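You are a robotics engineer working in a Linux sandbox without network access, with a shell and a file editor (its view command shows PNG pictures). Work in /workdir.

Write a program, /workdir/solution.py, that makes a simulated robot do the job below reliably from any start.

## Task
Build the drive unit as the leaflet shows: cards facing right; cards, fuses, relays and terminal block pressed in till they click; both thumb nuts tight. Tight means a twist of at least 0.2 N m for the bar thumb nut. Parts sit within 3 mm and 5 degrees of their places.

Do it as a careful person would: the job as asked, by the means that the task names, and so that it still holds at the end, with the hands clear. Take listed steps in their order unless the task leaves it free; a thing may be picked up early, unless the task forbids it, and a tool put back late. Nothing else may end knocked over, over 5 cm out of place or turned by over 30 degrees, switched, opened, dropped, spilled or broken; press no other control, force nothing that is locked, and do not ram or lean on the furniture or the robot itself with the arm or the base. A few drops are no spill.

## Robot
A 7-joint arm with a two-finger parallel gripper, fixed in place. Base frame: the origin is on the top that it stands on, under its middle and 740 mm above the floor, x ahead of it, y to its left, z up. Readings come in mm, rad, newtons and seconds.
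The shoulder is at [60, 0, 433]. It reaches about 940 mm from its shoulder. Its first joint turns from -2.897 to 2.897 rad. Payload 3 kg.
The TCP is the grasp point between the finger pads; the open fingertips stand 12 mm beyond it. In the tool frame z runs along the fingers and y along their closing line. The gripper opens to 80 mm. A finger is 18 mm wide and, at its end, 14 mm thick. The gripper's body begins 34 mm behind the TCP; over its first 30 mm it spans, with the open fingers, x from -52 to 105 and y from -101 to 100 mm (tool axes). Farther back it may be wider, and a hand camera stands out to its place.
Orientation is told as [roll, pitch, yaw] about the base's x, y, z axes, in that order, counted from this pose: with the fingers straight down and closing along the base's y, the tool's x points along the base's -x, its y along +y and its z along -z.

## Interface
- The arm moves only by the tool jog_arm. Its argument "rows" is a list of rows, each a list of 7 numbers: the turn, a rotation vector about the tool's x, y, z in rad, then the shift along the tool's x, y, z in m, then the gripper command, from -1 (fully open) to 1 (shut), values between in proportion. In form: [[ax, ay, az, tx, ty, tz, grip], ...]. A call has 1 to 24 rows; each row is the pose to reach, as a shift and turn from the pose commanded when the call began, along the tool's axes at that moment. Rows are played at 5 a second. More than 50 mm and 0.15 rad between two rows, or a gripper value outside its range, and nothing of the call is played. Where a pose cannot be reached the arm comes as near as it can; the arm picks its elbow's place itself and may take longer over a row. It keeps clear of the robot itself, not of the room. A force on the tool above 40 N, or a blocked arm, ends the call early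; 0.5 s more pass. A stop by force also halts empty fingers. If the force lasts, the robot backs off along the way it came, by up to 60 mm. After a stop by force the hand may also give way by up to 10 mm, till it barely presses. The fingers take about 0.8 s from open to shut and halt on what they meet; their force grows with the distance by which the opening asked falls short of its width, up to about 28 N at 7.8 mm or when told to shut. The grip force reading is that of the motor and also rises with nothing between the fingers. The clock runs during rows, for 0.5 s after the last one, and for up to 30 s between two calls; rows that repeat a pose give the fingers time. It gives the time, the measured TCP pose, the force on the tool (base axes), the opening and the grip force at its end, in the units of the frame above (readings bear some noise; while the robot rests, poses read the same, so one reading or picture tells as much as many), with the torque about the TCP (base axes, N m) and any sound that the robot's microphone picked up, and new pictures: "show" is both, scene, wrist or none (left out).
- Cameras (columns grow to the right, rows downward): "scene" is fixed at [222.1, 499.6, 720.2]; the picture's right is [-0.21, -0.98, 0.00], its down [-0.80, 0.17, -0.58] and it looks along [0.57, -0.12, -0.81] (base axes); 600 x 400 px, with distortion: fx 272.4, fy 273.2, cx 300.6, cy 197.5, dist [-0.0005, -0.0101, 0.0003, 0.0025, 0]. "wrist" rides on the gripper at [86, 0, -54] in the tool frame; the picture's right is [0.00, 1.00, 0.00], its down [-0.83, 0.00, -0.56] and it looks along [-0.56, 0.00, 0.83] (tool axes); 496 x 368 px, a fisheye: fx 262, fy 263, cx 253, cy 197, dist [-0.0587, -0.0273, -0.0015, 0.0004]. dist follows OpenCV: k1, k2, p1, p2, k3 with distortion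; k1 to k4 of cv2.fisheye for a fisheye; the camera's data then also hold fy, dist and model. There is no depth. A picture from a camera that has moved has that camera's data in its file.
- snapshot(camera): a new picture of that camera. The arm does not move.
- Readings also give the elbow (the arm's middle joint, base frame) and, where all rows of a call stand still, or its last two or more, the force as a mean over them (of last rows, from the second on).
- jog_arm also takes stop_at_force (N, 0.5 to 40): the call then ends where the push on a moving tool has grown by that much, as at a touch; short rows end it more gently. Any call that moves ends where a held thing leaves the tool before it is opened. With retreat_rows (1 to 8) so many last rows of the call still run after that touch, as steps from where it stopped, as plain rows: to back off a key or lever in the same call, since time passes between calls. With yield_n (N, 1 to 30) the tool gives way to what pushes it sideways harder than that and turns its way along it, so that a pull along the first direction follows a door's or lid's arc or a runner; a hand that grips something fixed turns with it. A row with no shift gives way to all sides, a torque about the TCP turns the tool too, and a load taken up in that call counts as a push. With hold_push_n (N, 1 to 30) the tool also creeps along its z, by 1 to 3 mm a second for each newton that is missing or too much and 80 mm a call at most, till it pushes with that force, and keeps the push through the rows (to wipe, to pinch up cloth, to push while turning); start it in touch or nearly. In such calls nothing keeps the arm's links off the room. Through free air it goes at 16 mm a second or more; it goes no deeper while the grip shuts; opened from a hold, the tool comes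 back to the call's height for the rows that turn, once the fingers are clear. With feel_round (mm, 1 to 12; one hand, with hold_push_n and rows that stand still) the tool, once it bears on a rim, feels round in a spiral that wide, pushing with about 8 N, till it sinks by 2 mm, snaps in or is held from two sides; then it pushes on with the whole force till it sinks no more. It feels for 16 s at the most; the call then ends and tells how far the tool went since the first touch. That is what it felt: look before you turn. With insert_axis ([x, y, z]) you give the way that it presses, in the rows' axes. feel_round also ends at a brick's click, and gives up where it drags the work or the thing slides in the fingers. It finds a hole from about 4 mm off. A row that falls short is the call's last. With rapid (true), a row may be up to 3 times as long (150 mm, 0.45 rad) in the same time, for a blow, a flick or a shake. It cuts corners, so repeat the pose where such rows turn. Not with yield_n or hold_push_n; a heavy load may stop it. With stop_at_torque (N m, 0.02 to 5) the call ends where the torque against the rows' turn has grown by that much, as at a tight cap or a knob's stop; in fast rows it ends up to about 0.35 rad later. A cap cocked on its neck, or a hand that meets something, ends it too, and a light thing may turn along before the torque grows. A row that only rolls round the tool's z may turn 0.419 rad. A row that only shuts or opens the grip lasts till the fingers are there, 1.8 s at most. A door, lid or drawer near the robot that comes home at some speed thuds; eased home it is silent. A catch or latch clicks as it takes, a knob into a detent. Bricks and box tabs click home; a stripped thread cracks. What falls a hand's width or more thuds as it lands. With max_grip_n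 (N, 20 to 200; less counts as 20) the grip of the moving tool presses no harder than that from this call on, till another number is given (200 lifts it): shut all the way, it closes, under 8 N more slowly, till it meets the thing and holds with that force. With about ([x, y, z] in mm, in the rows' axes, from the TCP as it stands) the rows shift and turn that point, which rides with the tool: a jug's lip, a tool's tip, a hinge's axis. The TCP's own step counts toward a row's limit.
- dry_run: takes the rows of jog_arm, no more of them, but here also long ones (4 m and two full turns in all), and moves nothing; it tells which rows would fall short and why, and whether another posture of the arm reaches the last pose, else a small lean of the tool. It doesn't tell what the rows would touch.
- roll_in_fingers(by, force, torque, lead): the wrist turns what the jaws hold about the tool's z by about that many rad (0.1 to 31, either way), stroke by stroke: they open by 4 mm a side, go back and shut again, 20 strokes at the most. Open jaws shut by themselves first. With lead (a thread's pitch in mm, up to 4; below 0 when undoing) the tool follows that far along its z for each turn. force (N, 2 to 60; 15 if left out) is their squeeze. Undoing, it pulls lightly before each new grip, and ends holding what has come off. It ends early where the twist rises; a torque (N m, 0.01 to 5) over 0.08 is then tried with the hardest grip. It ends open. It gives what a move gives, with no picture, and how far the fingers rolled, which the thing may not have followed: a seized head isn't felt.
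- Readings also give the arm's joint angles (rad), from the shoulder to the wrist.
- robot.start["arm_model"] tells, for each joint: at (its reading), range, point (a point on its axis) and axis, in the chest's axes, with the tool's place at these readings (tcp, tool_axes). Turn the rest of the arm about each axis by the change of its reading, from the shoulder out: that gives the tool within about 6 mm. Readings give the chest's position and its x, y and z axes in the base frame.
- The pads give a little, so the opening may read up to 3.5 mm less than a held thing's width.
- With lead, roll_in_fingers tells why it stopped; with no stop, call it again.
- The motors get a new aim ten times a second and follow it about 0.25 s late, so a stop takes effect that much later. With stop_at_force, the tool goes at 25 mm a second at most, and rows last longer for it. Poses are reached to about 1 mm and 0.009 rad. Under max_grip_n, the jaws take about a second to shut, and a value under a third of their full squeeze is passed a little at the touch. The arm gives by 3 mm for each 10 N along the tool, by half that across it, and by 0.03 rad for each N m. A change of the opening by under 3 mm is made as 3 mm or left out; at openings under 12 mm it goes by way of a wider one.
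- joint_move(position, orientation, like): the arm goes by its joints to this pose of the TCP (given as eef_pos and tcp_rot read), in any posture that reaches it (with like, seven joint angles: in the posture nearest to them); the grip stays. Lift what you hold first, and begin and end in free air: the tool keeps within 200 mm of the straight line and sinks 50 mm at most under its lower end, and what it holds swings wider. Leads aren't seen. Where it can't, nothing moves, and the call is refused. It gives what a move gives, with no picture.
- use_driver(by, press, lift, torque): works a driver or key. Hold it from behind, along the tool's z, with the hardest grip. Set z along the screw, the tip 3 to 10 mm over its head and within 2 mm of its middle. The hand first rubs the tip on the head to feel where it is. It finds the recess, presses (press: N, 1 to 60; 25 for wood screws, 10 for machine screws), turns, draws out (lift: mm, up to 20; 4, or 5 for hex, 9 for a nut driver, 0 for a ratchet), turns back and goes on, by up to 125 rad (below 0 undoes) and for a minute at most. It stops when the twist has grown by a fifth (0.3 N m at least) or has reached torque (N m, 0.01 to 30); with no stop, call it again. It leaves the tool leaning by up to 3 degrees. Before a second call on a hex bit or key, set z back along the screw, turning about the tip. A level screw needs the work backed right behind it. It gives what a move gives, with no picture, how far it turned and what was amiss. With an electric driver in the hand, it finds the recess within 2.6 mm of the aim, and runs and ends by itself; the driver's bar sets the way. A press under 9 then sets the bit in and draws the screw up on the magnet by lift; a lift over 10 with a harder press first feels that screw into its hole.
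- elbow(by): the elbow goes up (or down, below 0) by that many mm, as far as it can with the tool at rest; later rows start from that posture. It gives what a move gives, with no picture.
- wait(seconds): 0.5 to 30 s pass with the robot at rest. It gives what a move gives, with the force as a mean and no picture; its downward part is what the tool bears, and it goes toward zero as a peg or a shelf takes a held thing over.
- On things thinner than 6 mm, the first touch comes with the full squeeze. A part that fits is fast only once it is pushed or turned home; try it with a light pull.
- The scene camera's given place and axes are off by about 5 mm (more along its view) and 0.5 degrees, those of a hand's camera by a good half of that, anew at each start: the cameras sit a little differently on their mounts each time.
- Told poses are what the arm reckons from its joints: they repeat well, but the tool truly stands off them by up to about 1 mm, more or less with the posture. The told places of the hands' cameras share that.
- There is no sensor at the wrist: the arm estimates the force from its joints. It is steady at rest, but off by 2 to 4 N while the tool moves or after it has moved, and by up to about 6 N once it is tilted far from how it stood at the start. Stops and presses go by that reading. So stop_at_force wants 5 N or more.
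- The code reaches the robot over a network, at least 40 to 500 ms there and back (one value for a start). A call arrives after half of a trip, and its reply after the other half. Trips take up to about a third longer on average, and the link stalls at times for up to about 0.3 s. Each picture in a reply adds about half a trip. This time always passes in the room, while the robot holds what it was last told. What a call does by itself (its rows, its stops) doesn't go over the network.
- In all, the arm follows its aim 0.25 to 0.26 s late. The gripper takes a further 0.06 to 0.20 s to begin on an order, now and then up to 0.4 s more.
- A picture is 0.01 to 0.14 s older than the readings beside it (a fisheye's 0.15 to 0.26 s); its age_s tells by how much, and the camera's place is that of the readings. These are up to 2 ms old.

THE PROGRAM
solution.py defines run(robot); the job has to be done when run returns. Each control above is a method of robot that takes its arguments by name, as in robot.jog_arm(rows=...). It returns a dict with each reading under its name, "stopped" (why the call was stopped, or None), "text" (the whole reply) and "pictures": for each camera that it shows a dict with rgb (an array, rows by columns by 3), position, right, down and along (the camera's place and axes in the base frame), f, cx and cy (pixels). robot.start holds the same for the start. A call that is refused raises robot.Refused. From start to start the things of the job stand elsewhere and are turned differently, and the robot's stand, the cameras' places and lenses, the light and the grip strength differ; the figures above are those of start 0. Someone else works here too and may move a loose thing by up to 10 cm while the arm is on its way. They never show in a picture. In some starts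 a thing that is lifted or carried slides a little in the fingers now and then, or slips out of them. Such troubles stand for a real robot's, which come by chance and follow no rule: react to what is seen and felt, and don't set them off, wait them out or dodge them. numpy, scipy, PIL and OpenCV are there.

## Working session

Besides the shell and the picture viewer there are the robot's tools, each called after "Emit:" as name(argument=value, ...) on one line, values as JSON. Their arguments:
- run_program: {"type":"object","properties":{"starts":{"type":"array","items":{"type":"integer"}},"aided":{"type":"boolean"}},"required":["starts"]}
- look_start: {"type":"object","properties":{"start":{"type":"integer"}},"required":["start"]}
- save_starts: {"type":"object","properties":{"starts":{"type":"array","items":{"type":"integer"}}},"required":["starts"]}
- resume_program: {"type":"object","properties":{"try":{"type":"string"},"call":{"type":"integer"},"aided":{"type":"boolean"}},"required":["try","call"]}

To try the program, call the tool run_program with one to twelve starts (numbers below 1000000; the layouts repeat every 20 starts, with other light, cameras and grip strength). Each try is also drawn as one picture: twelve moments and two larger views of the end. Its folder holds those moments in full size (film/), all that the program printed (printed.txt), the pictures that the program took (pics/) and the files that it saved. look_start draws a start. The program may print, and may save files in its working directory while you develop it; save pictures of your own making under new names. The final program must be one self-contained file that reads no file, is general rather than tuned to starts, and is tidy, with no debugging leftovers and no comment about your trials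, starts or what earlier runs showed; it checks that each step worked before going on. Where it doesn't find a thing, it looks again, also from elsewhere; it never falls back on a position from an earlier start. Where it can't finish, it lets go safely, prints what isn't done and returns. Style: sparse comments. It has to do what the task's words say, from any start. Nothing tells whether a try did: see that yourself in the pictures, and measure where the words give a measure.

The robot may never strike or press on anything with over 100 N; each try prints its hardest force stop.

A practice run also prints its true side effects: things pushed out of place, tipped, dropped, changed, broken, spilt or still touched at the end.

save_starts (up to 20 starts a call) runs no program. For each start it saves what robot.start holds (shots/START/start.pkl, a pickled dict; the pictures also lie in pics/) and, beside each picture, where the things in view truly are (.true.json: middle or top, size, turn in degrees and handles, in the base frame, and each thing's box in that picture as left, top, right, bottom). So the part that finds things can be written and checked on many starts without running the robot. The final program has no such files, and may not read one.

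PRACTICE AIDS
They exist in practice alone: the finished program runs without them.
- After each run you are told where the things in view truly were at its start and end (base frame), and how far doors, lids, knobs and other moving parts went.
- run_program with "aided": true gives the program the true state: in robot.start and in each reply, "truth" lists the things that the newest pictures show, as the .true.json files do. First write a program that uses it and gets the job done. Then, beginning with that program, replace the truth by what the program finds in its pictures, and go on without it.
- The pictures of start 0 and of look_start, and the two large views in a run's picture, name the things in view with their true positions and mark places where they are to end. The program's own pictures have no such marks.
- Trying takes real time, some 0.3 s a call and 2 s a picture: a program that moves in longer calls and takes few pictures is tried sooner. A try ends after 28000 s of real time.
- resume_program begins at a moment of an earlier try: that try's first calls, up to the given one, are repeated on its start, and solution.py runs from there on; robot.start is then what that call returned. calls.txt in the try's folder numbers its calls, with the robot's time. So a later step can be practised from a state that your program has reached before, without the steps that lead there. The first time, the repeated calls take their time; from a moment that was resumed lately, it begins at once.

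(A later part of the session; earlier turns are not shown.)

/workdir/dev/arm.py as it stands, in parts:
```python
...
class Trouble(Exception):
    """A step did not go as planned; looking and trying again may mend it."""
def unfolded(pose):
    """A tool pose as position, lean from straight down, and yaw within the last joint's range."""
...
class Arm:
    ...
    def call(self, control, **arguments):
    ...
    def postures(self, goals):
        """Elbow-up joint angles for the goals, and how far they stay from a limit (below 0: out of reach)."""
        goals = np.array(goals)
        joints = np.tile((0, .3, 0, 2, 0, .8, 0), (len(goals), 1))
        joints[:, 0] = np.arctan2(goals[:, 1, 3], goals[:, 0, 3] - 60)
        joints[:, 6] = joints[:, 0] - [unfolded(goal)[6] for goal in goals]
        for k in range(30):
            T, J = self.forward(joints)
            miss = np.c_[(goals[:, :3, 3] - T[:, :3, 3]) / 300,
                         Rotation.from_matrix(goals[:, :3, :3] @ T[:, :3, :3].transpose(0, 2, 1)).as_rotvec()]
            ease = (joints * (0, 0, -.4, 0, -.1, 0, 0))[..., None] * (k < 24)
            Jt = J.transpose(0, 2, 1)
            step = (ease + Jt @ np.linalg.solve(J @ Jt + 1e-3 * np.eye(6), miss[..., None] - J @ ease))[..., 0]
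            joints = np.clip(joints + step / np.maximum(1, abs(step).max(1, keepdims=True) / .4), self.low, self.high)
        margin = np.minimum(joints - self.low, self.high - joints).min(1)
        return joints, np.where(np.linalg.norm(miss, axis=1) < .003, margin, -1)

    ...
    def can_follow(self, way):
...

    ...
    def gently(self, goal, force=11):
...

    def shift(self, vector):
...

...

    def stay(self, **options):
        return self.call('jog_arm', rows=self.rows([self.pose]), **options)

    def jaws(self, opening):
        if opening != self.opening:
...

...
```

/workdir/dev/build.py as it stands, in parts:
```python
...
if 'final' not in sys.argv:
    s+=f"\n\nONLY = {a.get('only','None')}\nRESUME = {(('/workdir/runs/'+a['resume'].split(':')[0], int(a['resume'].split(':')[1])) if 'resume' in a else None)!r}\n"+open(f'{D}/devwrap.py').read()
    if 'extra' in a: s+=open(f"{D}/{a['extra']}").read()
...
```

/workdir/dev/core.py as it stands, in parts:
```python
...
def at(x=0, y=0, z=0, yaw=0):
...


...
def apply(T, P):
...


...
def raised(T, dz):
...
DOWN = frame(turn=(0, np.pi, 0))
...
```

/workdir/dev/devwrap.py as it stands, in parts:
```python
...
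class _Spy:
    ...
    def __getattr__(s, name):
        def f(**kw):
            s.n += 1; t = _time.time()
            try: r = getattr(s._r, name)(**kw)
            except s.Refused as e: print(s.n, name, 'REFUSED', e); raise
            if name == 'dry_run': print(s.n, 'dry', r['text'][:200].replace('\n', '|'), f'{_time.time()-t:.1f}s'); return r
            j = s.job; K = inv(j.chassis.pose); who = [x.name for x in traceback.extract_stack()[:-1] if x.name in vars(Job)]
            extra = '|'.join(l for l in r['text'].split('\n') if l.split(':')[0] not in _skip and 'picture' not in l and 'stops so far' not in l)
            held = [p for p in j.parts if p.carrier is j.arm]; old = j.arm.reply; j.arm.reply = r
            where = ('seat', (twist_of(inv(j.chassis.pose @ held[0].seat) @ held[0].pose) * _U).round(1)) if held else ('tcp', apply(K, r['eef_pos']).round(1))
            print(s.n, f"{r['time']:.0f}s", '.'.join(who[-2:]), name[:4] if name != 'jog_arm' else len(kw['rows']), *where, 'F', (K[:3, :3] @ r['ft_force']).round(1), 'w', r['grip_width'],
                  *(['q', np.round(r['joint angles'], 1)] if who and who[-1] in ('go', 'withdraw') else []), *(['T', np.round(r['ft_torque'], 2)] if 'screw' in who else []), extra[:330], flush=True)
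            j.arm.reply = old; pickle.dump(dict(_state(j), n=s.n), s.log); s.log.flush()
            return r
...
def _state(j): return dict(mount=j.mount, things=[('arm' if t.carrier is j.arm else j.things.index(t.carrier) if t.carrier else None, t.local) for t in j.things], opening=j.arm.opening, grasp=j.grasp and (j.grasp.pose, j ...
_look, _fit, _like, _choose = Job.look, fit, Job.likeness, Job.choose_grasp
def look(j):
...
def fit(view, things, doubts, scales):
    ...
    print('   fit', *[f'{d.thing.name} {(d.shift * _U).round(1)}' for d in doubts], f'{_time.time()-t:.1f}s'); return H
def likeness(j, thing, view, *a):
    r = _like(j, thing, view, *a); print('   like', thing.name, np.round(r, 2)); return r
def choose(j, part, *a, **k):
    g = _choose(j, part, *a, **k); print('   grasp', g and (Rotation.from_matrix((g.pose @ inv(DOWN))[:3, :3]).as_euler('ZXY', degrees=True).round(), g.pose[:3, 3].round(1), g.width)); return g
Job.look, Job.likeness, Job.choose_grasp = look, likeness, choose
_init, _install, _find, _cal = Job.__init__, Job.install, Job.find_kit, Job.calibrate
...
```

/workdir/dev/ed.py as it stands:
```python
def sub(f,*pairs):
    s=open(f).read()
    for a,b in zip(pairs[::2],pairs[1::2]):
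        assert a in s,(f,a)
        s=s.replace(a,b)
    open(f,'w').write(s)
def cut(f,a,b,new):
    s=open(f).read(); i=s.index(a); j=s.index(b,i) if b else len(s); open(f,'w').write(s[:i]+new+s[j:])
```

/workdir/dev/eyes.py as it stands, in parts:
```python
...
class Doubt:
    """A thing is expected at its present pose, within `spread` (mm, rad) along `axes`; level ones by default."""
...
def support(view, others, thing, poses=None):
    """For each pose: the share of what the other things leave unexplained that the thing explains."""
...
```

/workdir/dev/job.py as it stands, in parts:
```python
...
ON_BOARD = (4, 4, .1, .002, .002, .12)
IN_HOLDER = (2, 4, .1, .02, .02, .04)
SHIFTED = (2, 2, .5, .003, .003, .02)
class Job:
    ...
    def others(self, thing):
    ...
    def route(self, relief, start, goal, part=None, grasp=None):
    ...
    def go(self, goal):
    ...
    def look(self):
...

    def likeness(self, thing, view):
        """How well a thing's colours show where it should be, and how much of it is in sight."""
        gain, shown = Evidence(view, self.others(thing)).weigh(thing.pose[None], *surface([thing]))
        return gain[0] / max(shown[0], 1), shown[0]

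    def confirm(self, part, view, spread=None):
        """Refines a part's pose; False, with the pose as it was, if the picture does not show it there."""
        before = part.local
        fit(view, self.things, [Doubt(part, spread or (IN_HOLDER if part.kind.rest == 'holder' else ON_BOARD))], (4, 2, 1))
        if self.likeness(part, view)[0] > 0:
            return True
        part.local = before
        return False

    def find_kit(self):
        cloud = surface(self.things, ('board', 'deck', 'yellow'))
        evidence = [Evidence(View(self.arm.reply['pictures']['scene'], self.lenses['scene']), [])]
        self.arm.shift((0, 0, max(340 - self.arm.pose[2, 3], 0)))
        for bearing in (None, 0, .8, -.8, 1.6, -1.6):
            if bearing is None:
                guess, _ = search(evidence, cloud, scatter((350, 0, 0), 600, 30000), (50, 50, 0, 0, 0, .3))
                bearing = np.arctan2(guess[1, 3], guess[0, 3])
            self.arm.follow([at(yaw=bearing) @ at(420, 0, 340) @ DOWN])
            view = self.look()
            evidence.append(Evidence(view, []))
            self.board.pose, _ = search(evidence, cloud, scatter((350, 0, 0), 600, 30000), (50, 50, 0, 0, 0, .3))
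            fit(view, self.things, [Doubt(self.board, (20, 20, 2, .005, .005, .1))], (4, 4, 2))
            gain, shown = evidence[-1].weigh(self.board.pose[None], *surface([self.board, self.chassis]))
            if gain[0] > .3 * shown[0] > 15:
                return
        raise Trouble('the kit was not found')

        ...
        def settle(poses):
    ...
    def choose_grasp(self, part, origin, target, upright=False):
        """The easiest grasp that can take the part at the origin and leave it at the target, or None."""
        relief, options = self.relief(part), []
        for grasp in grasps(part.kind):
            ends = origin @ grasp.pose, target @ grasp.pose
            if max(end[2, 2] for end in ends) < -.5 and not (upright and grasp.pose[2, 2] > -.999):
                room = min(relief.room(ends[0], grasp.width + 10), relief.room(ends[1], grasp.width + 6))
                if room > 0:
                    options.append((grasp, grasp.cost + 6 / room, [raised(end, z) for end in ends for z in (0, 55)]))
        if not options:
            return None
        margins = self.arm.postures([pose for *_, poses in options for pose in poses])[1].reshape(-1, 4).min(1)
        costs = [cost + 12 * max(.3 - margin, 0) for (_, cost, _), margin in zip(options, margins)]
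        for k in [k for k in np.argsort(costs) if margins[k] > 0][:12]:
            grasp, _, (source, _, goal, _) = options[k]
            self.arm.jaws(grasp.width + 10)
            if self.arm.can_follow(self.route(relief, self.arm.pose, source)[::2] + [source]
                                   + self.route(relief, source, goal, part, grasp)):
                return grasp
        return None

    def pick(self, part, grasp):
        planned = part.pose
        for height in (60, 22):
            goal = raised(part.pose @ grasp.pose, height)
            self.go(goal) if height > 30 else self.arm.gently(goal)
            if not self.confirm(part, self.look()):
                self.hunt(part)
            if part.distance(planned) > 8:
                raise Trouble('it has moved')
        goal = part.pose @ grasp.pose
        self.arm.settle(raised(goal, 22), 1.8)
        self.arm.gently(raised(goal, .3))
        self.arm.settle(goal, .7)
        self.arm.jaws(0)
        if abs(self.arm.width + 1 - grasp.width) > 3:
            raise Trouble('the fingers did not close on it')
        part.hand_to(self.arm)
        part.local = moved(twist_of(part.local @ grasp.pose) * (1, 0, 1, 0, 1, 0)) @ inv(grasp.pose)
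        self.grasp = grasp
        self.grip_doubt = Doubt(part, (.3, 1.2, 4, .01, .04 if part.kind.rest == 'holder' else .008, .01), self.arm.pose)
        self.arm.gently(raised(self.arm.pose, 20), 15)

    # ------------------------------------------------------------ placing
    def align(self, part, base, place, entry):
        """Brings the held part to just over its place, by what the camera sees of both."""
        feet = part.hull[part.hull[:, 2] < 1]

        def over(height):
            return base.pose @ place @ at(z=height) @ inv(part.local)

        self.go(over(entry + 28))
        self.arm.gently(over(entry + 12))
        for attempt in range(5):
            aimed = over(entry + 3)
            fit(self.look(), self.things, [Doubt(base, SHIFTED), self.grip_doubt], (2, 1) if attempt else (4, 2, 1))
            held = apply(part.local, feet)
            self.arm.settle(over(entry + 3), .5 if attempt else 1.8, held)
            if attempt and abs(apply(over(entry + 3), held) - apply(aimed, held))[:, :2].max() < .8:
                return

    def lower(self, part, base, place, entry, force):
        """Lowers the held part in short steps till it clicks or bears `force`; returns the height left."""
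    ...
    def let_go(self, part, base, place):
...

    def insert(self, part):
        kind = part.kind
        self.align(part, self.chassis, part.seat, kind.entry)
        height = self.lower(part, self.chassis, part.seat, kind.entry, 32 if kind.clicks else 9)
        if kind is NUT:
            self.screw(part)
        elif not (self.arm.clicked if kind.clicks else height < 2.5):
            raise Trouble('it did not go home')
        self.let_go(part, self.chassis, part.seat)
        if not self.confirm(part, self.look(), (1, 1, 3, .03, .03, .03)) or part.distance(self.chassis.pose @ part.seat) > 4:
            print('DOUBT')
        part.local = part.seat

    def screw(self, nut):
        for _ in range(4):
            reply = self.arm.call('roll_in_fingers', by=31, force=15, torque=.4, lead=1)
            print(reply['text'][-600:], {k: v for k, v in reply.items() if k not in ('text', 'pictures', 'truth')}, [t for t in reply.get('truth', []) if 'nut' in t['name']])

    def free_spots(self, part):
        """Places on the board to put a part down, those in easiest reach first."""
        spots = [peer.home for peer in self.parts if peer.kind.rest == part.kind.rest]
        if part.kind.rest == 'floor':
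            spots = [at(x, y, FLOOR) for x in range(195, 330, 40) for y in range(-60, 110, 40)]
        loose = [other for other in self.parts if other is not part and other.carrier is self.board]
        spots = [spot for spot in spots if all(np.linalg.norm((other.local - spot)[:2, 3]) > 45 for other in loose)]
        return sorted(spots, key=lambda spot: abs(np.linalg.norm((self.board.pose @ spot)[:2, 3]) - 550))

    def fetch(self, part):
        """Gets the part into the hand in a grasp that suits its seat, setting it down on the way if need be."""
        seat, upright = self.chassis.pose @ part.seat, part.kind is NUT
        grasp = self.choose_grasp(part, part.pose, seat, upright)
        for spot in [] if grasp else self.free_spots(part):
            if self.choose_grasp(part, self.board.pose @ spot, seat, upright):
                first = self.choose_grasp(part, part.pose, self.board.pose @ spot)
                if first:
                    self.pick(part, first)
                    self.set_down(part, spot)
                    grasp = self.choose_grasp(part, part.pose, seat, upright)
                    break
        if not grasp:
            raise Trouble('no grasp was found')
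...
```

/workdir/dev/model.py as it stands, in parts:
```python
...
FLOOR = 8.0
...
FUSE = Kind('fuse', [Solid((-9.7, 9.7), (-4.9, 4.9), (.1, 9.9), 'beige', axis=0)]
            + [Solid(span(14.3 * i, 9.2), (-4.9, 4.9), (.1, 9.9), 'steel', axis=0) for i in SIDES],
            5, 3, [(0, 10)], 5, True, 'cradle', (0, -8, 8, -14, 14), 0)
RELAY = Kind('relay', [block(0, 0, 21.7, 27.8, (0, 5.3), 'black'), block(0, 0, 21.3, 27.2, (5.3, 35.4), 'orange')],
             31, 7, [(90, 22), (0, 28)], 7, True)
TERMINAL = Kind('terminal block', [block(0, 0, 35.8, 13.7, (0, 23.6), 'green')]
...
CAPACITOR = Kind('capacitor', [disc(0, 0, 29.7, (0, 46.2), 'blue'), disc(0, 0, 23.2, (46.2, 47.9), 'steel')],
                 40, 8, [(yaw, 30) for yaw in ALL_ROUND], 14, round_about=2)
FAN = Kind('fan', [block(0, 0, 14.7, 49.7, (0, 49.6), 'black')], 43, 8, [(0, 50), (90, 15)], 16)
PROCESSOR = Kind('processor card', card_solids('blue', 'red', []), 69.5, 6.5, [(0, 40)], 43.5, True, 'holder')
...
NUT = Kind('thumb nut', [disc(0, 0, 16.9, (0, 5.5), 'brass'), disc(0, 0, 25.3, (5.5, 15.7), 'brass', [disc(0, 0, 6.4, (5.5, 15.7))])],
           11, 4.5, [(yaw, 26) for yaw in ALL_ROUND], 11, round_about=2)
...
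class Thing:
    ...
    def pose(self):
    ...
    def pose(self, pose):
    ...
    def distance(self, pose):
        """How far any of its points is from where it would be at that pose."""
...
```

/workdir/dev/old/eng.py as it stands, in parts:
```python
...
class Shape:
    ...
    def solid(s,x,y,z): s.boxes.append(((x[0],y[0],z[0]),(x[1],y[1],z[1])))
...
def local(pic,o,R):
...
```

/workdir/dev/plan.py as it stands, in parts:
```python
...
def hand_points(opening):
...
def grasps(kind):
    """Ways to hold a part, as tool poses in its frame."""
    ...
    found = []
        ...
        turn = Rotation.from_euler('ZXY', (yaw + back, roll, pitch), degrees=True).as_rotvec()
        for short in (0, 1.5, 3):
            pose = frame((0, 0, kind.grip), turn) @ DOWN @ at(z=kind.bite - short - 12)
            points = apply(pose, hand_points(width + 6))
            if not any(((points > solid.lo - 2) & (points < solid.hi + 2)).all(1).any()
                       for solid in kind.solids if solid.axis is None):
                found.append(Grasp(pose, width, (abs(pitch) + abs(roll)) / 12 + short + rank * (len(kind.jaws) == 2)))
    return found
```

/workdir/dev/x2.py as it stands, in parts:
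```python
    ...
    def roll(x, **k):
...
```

View /workdir/pics/q8.png

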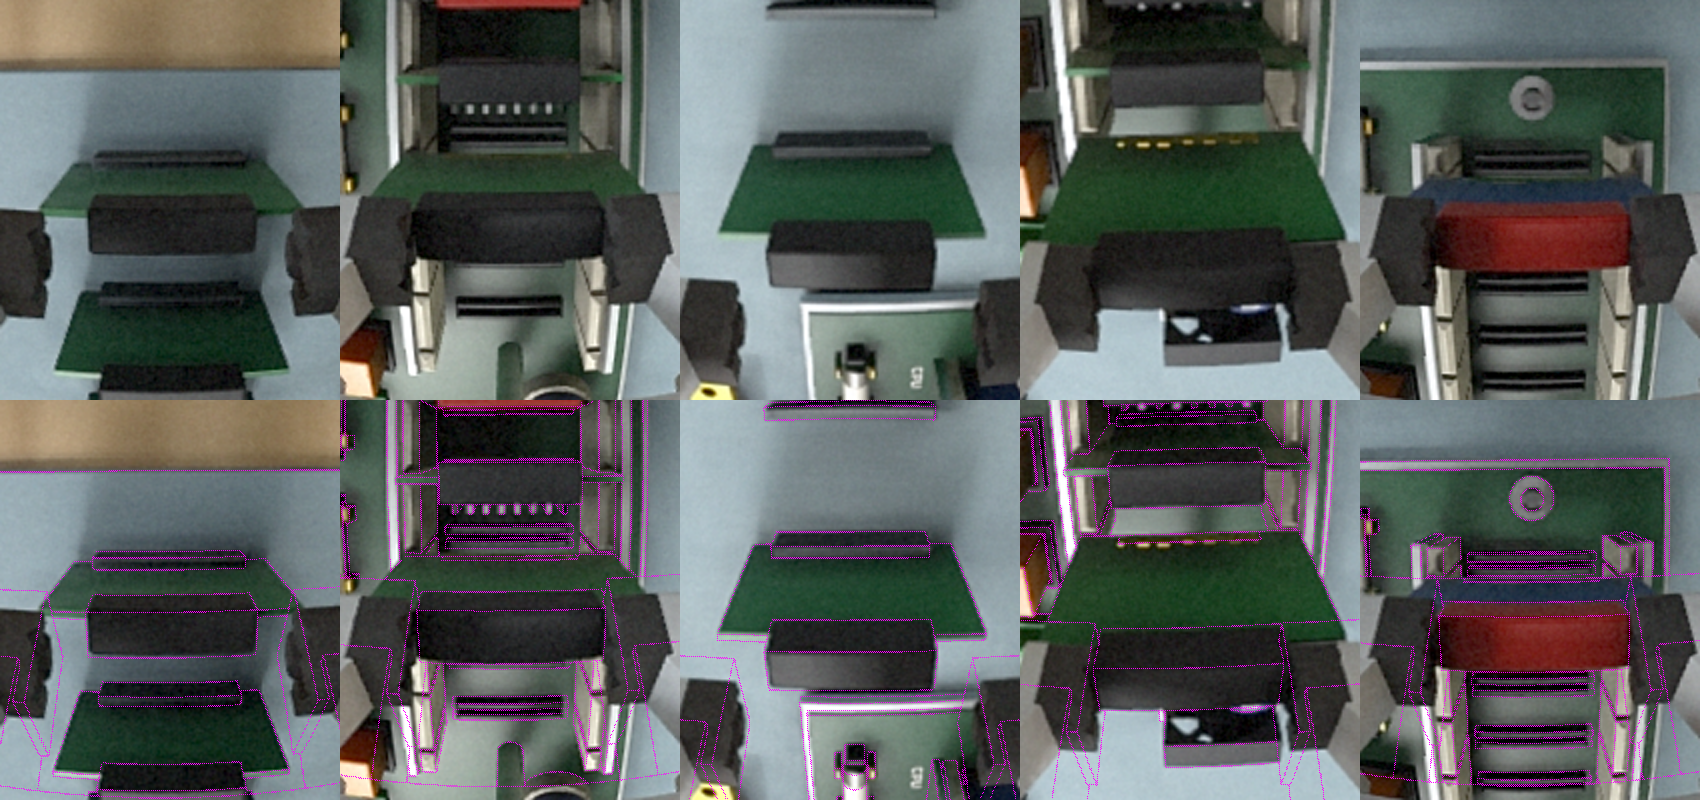

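```bash
cd /workdir/dev; export OMP_NUM_THREADS=1 OPENBLAS_NUM_THREADS=1; cat > e.py <<'E'
from ed import *
sub('model.py',"31, 7, [(90, 22), (0, 28)]","26, 8, [(90, 22), (0, 28)]","             40, 8, [(yaw, 30)","             37, 8, [(yaw, 30)","'black')], 43, 8, [(0, 50)","'black')], 39, 8, [(0, 50)")
sub('plan.py',"        for short in (0, 1.5, 3):","        for short in (0, 1.5, 3, 6)[:3 + (kind.bite > 7)]:",
"            if not any(((points > solid.lo - 2) & (points < solid.hi + 2)).all(1).any()\n                       for solid in kind.solids if solid.axis is None):",
"            if apply(pose, hand_points(width))[:, 2].min() > .8 and not any(\n                    ((points > solid.lo - 2) & (points < solid.hi + 2)).all(1).any()\n                    for solid in kind.solids if solid.axis is None):")
sub('arm.py',"""        joints[:, 6] = joints[:, 0] - [unfolded(goal)[6] for goal in goals]
""","""        joints[:, 6] = joints[:, 0] - [unfolded(goal)[6] for goal in goals]
        unwound = np.pi - .2 - abs(joints[:, 6] + np.pi / 4)
""","margin = np.minimum(joints - self.low, self.high - joints).min(1)","margin = np.c_[joints - self.low, self.high - joints, unwound].min(1)",
"    def stay(self",'''    def roll(self, angle):
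        steps = np.linspace(0, angle, int(abs(angle) / .25) + 2)[1:]
        self.call('jog_arm', rows=[[0, 0, step, 0, 0, 0, 1 - self.opening / 40] for step in steps.tolist()])

    def stay(self''')
cut('job.py','    def likeness(','    def find_kit','''    def confirm(self, part, view, spread=None):
        """Refines a part's pose; False, with the pose as it was, if the picture does not show it there."""
        before = part.local
        fit(view, self.things, [Doubt(part, spread or (IN_HOLDER if part.kind.rest == 'holder' else ON_BOARD))], (4, 2, 1))
        if support(view, self.others(part), part)[0] > (.1 if part.kind is FUSE or spread else .45):
            return True
        part.local = before
        return False

''')
sub('job.py',"""            if self.arm.can_follow(self.route(relief, self.arm.pose, source)[::2] + [source]
                                   + self.route(relief, source, goal, part, grasp)):
""","""            carry = self.route(relief, source, goal, part, grasp)
            if self.arm.postures(carry)[1].min() > .02 and self.arm.can_follow(
                    self.route(relief, self.arm.pose, source)[::2] + [source] + carry):
""","[:12]:\n            grasp, _, (source","[:20]:\n            grasp, _, (source",
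"""        self.grip_doubt = Doubt(part, (.3, 1.2, 4, .01, .04 if part.kind.rest == 'holder' else .008, .01), self.arm.pose)
        self.arm.gently(raised(self.arm.pose, 20), 15)
""","""        self.expect_in_hand(part, .6)
        self.arm.gently(raised(self.arm.pose, 20), 20)

    def expect_in_hand(self, part, slide):
        swing = .04 if part.kind.rest == 'holder' else .008
        self.grip_doubt = Doubt(part, (.3, 1.2, slide, .01, swing, .01), self.arm.pose)

    def notice_slide(self, part, view):
        slides = np.arange(-3, 16, 1.5)
        shares = support(view, self.others(part), part, [raised(part.pose, -slide) for slide in slides])
        slide = slides[np.argmax(shares + .04 * (slides == 0))]
        if slide:
            part.pose = raised(part.pose, -slide)
            self.expect_in_hand(part, 1.5)
""",
"""            fit(self.look(), self.things, [Doubt(base, SHIFTED), self.grip_doubt], (2, 1) if attempt else (4, 2, 1))
""","""            view = self.look()
            fit(view, self.things, [Doubt(base, SHIFTED), self.grip_doubt], (2,) if attempt else (4, 2))
            self.notice_slide(part, view)
            fit(view, self.things, [Doubt(base, SHIFTED), self.grip_doubt], (1,))
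""","self.go(over(entry + 28))\n        self.arm.gently(over(entry + 12))","self.go(over(entry + 30))\n        self.arm.gently(over(entry + 14))")
cut('job.py','    def insert(','    def free_spots','''    def insert(self, part):
        kind = part.kind
        self.align(part, self.chassis, part.seat, kind.entry)
        height = self.lower(part, self.chassis, part.seat, kind.entry, 32 if kind.clicks else 9)
        if not (self.arm.clicked if kind.clicks else height < kind.entry - 3):
            raise Trouble('it did not go home')
        if kind is NUT:
            self.run_down(part, 42)
            self.tighten(part)
        self.let_go(part, self.chassis, part.seat)
        if not self.confirm(part, self.look(), (1, 1, 3, .03, .03, .03)) or part.distance(self.chassis.pose @ part.seat) > 4:
            print('DOUBT')
        part.local = part.seat

    def run_down(self, nut, angle):
        """Spins the nut down its stud; ends with the open hand unwound above it."""
        nut.carrier, nut.local = self.chassis, nut.seat
        for _ in range(4):
            reply = self.arm.call('roll_in_fingers', by=min(angle, 31), force=25, torque=.25, lead=1)
            angle -= reply['fingers rolled']
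            if reply['stopped'] or angle < 1:
                break
        self.arm.opening = self.arm.width
        self.arm.shift((0, 0, 22))
        self.arm.roll(-1 - self.arm.reply['joint angles'][6])

    def tighten(self, nut):
        """Turns the nut on with the hardest grip and measures the twist that it takes."""
        arm = self.arm
        for _ in range(4):
            arm.roll(.1)
            idle = arm.reply['ft_torque'][2]
            fit(self.look(), self.things, [Doubt(self.chassis, SHIFTED), Doubt(nut, (.5, .5, 3, .005, .005, .01))], (4, 2, 1))
            goal = at(*nut.pose[:3, 3], unfolded(arm.pose)[6]) @ at(z=18.5) @ DOWN
            arm.settle(raised(goal, 22), 1.8)
            arm.gently(goal)
            arm.settle(goal, .7)
            arm.jaws(0)
            twists = []
            while len(twists) < 12 and max(twists, default=0) < .36:
                arm.roll(.07)
                twists.append(arm.reply['ft_torque'][2] - idle)
            print('   twists', idle, np.round(twists, 2), nut.local[:3, 3] - nut.seat[:3, 3])
            if max(twists) > .28:
                return
            self.run_down(nut, 12)
        raise Trouble('it did not come tight')

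''')
sub('job.py',"""            spots = [at(x, y, FLOOR) for x in range(195, 330, 40) for y in range(-60, 110, 40)]""","""            spots = [at(x, y, FLOOR) for x in range(195, 330, 40) for y in range(-60, 70, 40)]""")
sub('devwrap.py',"_look, _fit, _like, _choose = Job.look, fit, Job.likeness, Job.choose_grasp","_look, _fit, _support, _choose = Job.look, fit, support, Job.choose_grasp",
"""def likeness(j, thing, view, *a):
    r = _like(j, thing, view, *a); print('   like', thing.name, np.round(r, 2)); return r""","""def support(view, others, thing, *a):
    r = _support(view, others, thing, *a); print('   like', thing.name, (r * 100).round().astype(int)); return r""",
"Job.look, Job.likeness, Job.choose_grasp = look, likeness, choose","Job.look, Job.choose_grasp = look, choose","'screw' in who","'tighten' in who",
"            j.arm.reply = old;","""            for t in r.get('truth', []):
                if 'nut' in t['name'] and t['centre'][2] > 90 and who[-1] in ('let_go', 'run_down'): print('   nut', t['centre'], t['yaw'])
            j.arm.reply = old;""")
E
python e.py; python q3.py | cut -c1-110 | awk '{print}' | head -70
```

```text
2 fuse 8 4 6.7 r2 w10 [ 0.  8. -0.] m0.39 | 7.1 r2 w10 [-0.  8.  5.] m0.43 | 0.2
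2 fuse 12 5 6.3 r2 w10 [ 0.  8. -0.] m0.21 | 7.1 r2 w10 [ 0.  8. -5.] m0.38 | 0.1
2 relay 97 97 0.9 r7 w22 [90.  0.  0.] m0.68 | 0.9 r7 w22 [-90.   0.   0.] m0.68 | 0.5
2 relay 20 3 6.9 r7 w22 [90.  0.  0.] m0.53 | 7.3 r7 w22 [90.  0. -5.] m0.5 | 0.2
2 termin 44 42 0.9 r7 w14 [-0.  0.  0.] m0.67 | 1.3 r7 w14 [-0.  0. -5.] m0.69 | 0.3
2 capaci 175 154 0.9 r7 w30 [30.  0.  0.] m0.75 | 1.3 r7 w30 [60.  0.  5.] m0.73 | 1.1
2 fan 95 45 0.9 r7 w50 [180.   0.   0.] m0.4 | 1.3 r7 w50 [-180.    0.   -5.] m0.3 | 0.4
2 proces 76 6 6.9 r7 w40 [-0.  0. 36.] m0.05 | 8.1 r7 w40 [-0.  0. 41.] m0.11 | 0.2
2 axis c 71 15 5.1 r7 w40 [-0.  0. 36.] m0.2 | 5.1 r12 w40 [-0.  0. 30.] m0.12 | 0.5
2 axis c 71 12 5.4 r12 w40 [-0.  0. 30.] m0.1 | 5.5 r7 w40 [-0.  0. 36.] m0.17 | 0.1
2 axis c 59 18 4.1 r7 w40 [-0.  0. 22.] m0.18 | 4.2 r12 w40 [-0.  0. 15.] m0.1 | 0.1
2 axis c 72 13 4.6 r12 w40 [-0.  0. 10.] m0.03 | 4.8 r7 w40 [-0.  0. 15.] m0.08 | 0.1
2 axis c 76 44 3.0 r7 w40 [-0.  0. 22.] m0.28 | 3.1 r12 w40 [-0.  0. 10.] m0.15 | 0.1
2 clamp  54 47 2.5 r7 w22 [0. 2. 0.] m0.43 | 3.0 r2 w22 [-0.  0.  0.] m0.43 | 0.2
2 thumb  484 38 3.4 r12 w26 [ 30.   0. -10.] m0.13 | 3.9 r7 w26 [150.   0.  10.] m0.12 | 0.9
2 thumb  492 125 1.3 r12 w26 [ -0.   0. -10.] m0.32 | 1.4 r12 w26 [180.   0.  10.] m0.29 | 0.7
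0 fuse 8 4 6.7 r2 w10 [ 0.  8. -0.] m0.46 | 7.1 r2 w10 [-0.  8.  5.] m0.47 | 0.1
0 fuse 12 2 7.5 r2 w10 [ -0.   8. -10.] m0.35 | 8.3 r2 w10 [ 0.  8. -5.] m0.2 | 0.1
0 relay 97 93 0.9 r7 w22 [90.  0.  0.] m0.68 | 0.9 r7 w22 [-90.   0.   0.] m0.68 | 0.3
0 relay 20 3 6.9 r7 w22 [90.  0.  0.] m0.44 | 7.3 r7 w22 [90.  0. -5.] m0.4 | 0.2
0 termin 44 42 0.9 r7 w14 [-0.  0.  0.] m0.65 | 1.3 r7 w14 [-0.  0. -5.] m0.68 | 0.2
0 capaci 175 154 0.9 r7 w30 [30.  0.  0.] m0.74 | 1.3 r7 w30 [60.  0.  5.] m0.73 | 0.9
0 fan 95 45 0.9 r7 w50 [180.   0.   0.] m0.32 | 1.5 r7 w50 [-180.    0.   -5.] m0.28 | 0.3
0 proces 76 9 6.4 r12 w40 [-0.  0. 30.] m0.02 | 6.5 r7 w40 [-0.  0. 36.] m0.08 | 0.1
0 axis c 71 15 4.7 r7 w40 [-0.  0. 36.] m0.23 | 4.7 r12 w40 [-0.  0. 30.] m0.16 | 0.1
0 axis c 71 22 4.1 r12 w40 [-0.  0.  0.] m0.0 | 4.3 r12 w40 [-0.  0. 30.] m0.19 | 0.1
0 axis c 59 24 3.8 r7 w40 [-0.  0. 22.] m0.21 | 3.8 r12 w40 [-0.  0. 15.] m0.13 | 0.1
0 axis c 72 21 3.5 r12 w40 [-0.  0. 10.] m0.12 | 3.6 r12 w40 [-0.  0.  5.] m0.08 | 0.1
0 axis c 76 32 2.2 r12 w40 [-0.  0. 10.] m0.23 | 2.3 r12 w40 [-0.  0.  5.] m0.18 | 0.1
0 clamp  54 39 2.5 r7 w22 [0. 2. 0.] m0.47 | 3.0 r2 w22 [-0.  0.  0.] m0.46 | 0.1
0 thumb  484 24 4.6 r7 w26 [ -0.   0. -10.] m0.06 | 4.6 r7 w26 [180.   0.  10.] m0.06 | 0.8
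0 thumb  492 113 1.8 r12 w26 [ -0.   0. -15.] m0.37 | 1.8 r12 w26 [150.   0.  15.] m0.35 | 0.8
5 fuse 8 4 6.7 r2 w10 [ 0.  8. -0.] m0.49 | 7.1 r2 w10 [-0.  8.  5.] m0.46 | 0.1
5 fuse 12 2 7.5 r2 w10 [ -0.   8. -10.] m0.35 | 8.3 r2 w10 [ 0.  8. -5.] m0.2 | 0.1
5 relay 97 93 0.9 r7 w22 [90.  0.  0.] m0.69 | 0.9 r7 w22 [-90.   0.   0.] m0.69 | 0.3
5 relay 20 3 6.9 r7 w22 [90.  0.  0.] m0.48 | 7.3 r7 w22 [90.  0. -5.] m0.43 | 0.2
5 termin 44 37 0.9 r7 w14 [-0.  0.  0.] m0.67 | 1.3 r7 w14 [-0.  0. -5.] m0.69 | 0.2
5 capaci 175 163 0.9 r7 w30 [30.  0.  0.] m0.77 | 1.3 r7 w30 [60.  0.  5.] m0.76 | 0.9
5 fan 95 45 1.5 r7 w50 [180.   0.   0.] m0.24 | 1.6 r7 w50 [-180.    0.   -5.] m0.27 | 0.3
5 proces 76 9 6.3 r12 w40 [-0.  0. 30.] m0.03 | 6.4 r7 w40 [-0.  0. 36.] m0.09 | 0.1
5 axis c 71 14 4.7 r12 w40 [-0.  0. 30.] m0.15 | 4.8 r7 w40 [-0.  0. 36.] m0.22 | 0.1
5 axis c 71 25 3.7 r12 w40 [-0.  0. 30.] m0.24 | 3.7 r12 w40 [-0.  0.  5.] m0.07 | 0.1
5 axis c 59 24 3.8 r12 w40 [-0.  0. 15.] m0.13 | 3.9 r7 w40 [-0.  0. 22.] m0.2 | 0.1
5 axis c 72 24 2.9 r12 w40 [-0.  0. 10.] m0.17 | 3.0 r12 w40 [-0.  0.  5.] m0.13 | 0.1
5 axis c 76 34 1.7 r12 w40 [-0.  0. 10.] m0.27 | 1.9 r12 w40 [-0.  0.  5.] m0.22 | 0.1
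5 clamp  54 27 2.5 r7 w22 [0. 2. 0.] m0.46 | 3.0 r2 w22 [-0.  0.  0.] m0.45 | 0.1
5 thumb  484 27 3.5 r7 w26 [ -0.   0. -10.] m0.15 | 3.9 r12 w26 [ 30.   0. -15.] m0.12 | 0.7
5 thumb  492 157 1.3 r12 w26 [ -0.   0. -10.] m0.34 | 1.3 r12 w26 [150.   0.  10.] m0.33 | 0.7
12 fuse 8 4 6.7 r2 w10 [ 0.  8. -0.] m0.44 | 7.1 r2 w10 [-0.  8.  5.] m0.3 | 0.1
12 fuse 12 1 9.5 r2 w10 [ -0.   8. -10.] m0.13 | 0.1
12 relay 97 89 0.9 r7 w22 [90.  0.  0.] m0.64 | 0.9 r7 w22 [-90.   0.   0.] m0.64 | 0.3
12 relay 20 3 6.9 r7 w22 [90.  0.  0.] m0.32 | 7.3 r7 w22 [90.  0.  5.] m0.37 | 0.2
12 termin 44 33 0.9 r7 w14 [-0.  0.  0.] m0.62 | 1.3 r7 w14 [-0.  0. -5.] m0.65 | 0.2
12 capaci 175 147 0.9 r7 w30 [30.  0.  0.] m0.73 | 1.3 r7 w30 [60.  0.  5.] m0.72 | 0.9
12 fan 95 37 1.6 r7 w50 [180.   0.   0.] m0.24 | 2.1 r7 w50 [-180.    0.   -5.] m0.23 | 0.3
12 proces 76 11 5.6 r12 w40 [-0.  0. 30.] m0.08 | 5.7 r7 w40 [-0.  0. 36.] m0.14 | 0.1
12 axis c 71 23 4.1 r12 w40 [-0.  0. 30.] m0.21 | 4.1 r7 w40 [-0.  0. 36.] m0.28 | 0.1
12 axis c 71 27 3.1 r12 w40 [-0.  0. 30.] m0.29 | 3.3 r12 w40 [-0.  0. 22.] m0.22 | 0.1
12 axis c 59 30 3.2 r12 w40 [-0.  0. 15.] m0.18 | 3.2 r7 w40 [-0.  0. 22.] m0.26 | 0.1
12 axis c 72 25 2.4 r12 w40 [-0.  0. 10.] m0.22 | 2.5 r12 w40 [-0.  0.  5.] m0.17 | 0.1
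12 axis c 76 32 1.2 r12 w40 [-0.  0.  5.] m0.27 | 1.3 r12 w40 [-0.  0. 10.] m0.32 | 0.1
12 clamp  54 27 2.5 r7 w22 [0. 2. 0.] m0.52 | 3.0 r2 w22 [-0.  0.  0.] m0.51 | 0.1
12 thumb  484 11 5.0 r7 w26 [150.   0.  15.] m0.06 | 5.0 r7 w26 [-30.   0. -15.] m0.06 | 0.7
12 thumb  492 76 2.0 r12 w26 [ -0.   0. -15.] m0.28 | 2.1 r12 w26 [150.   0.  15.] m0.27 | 0.7
```

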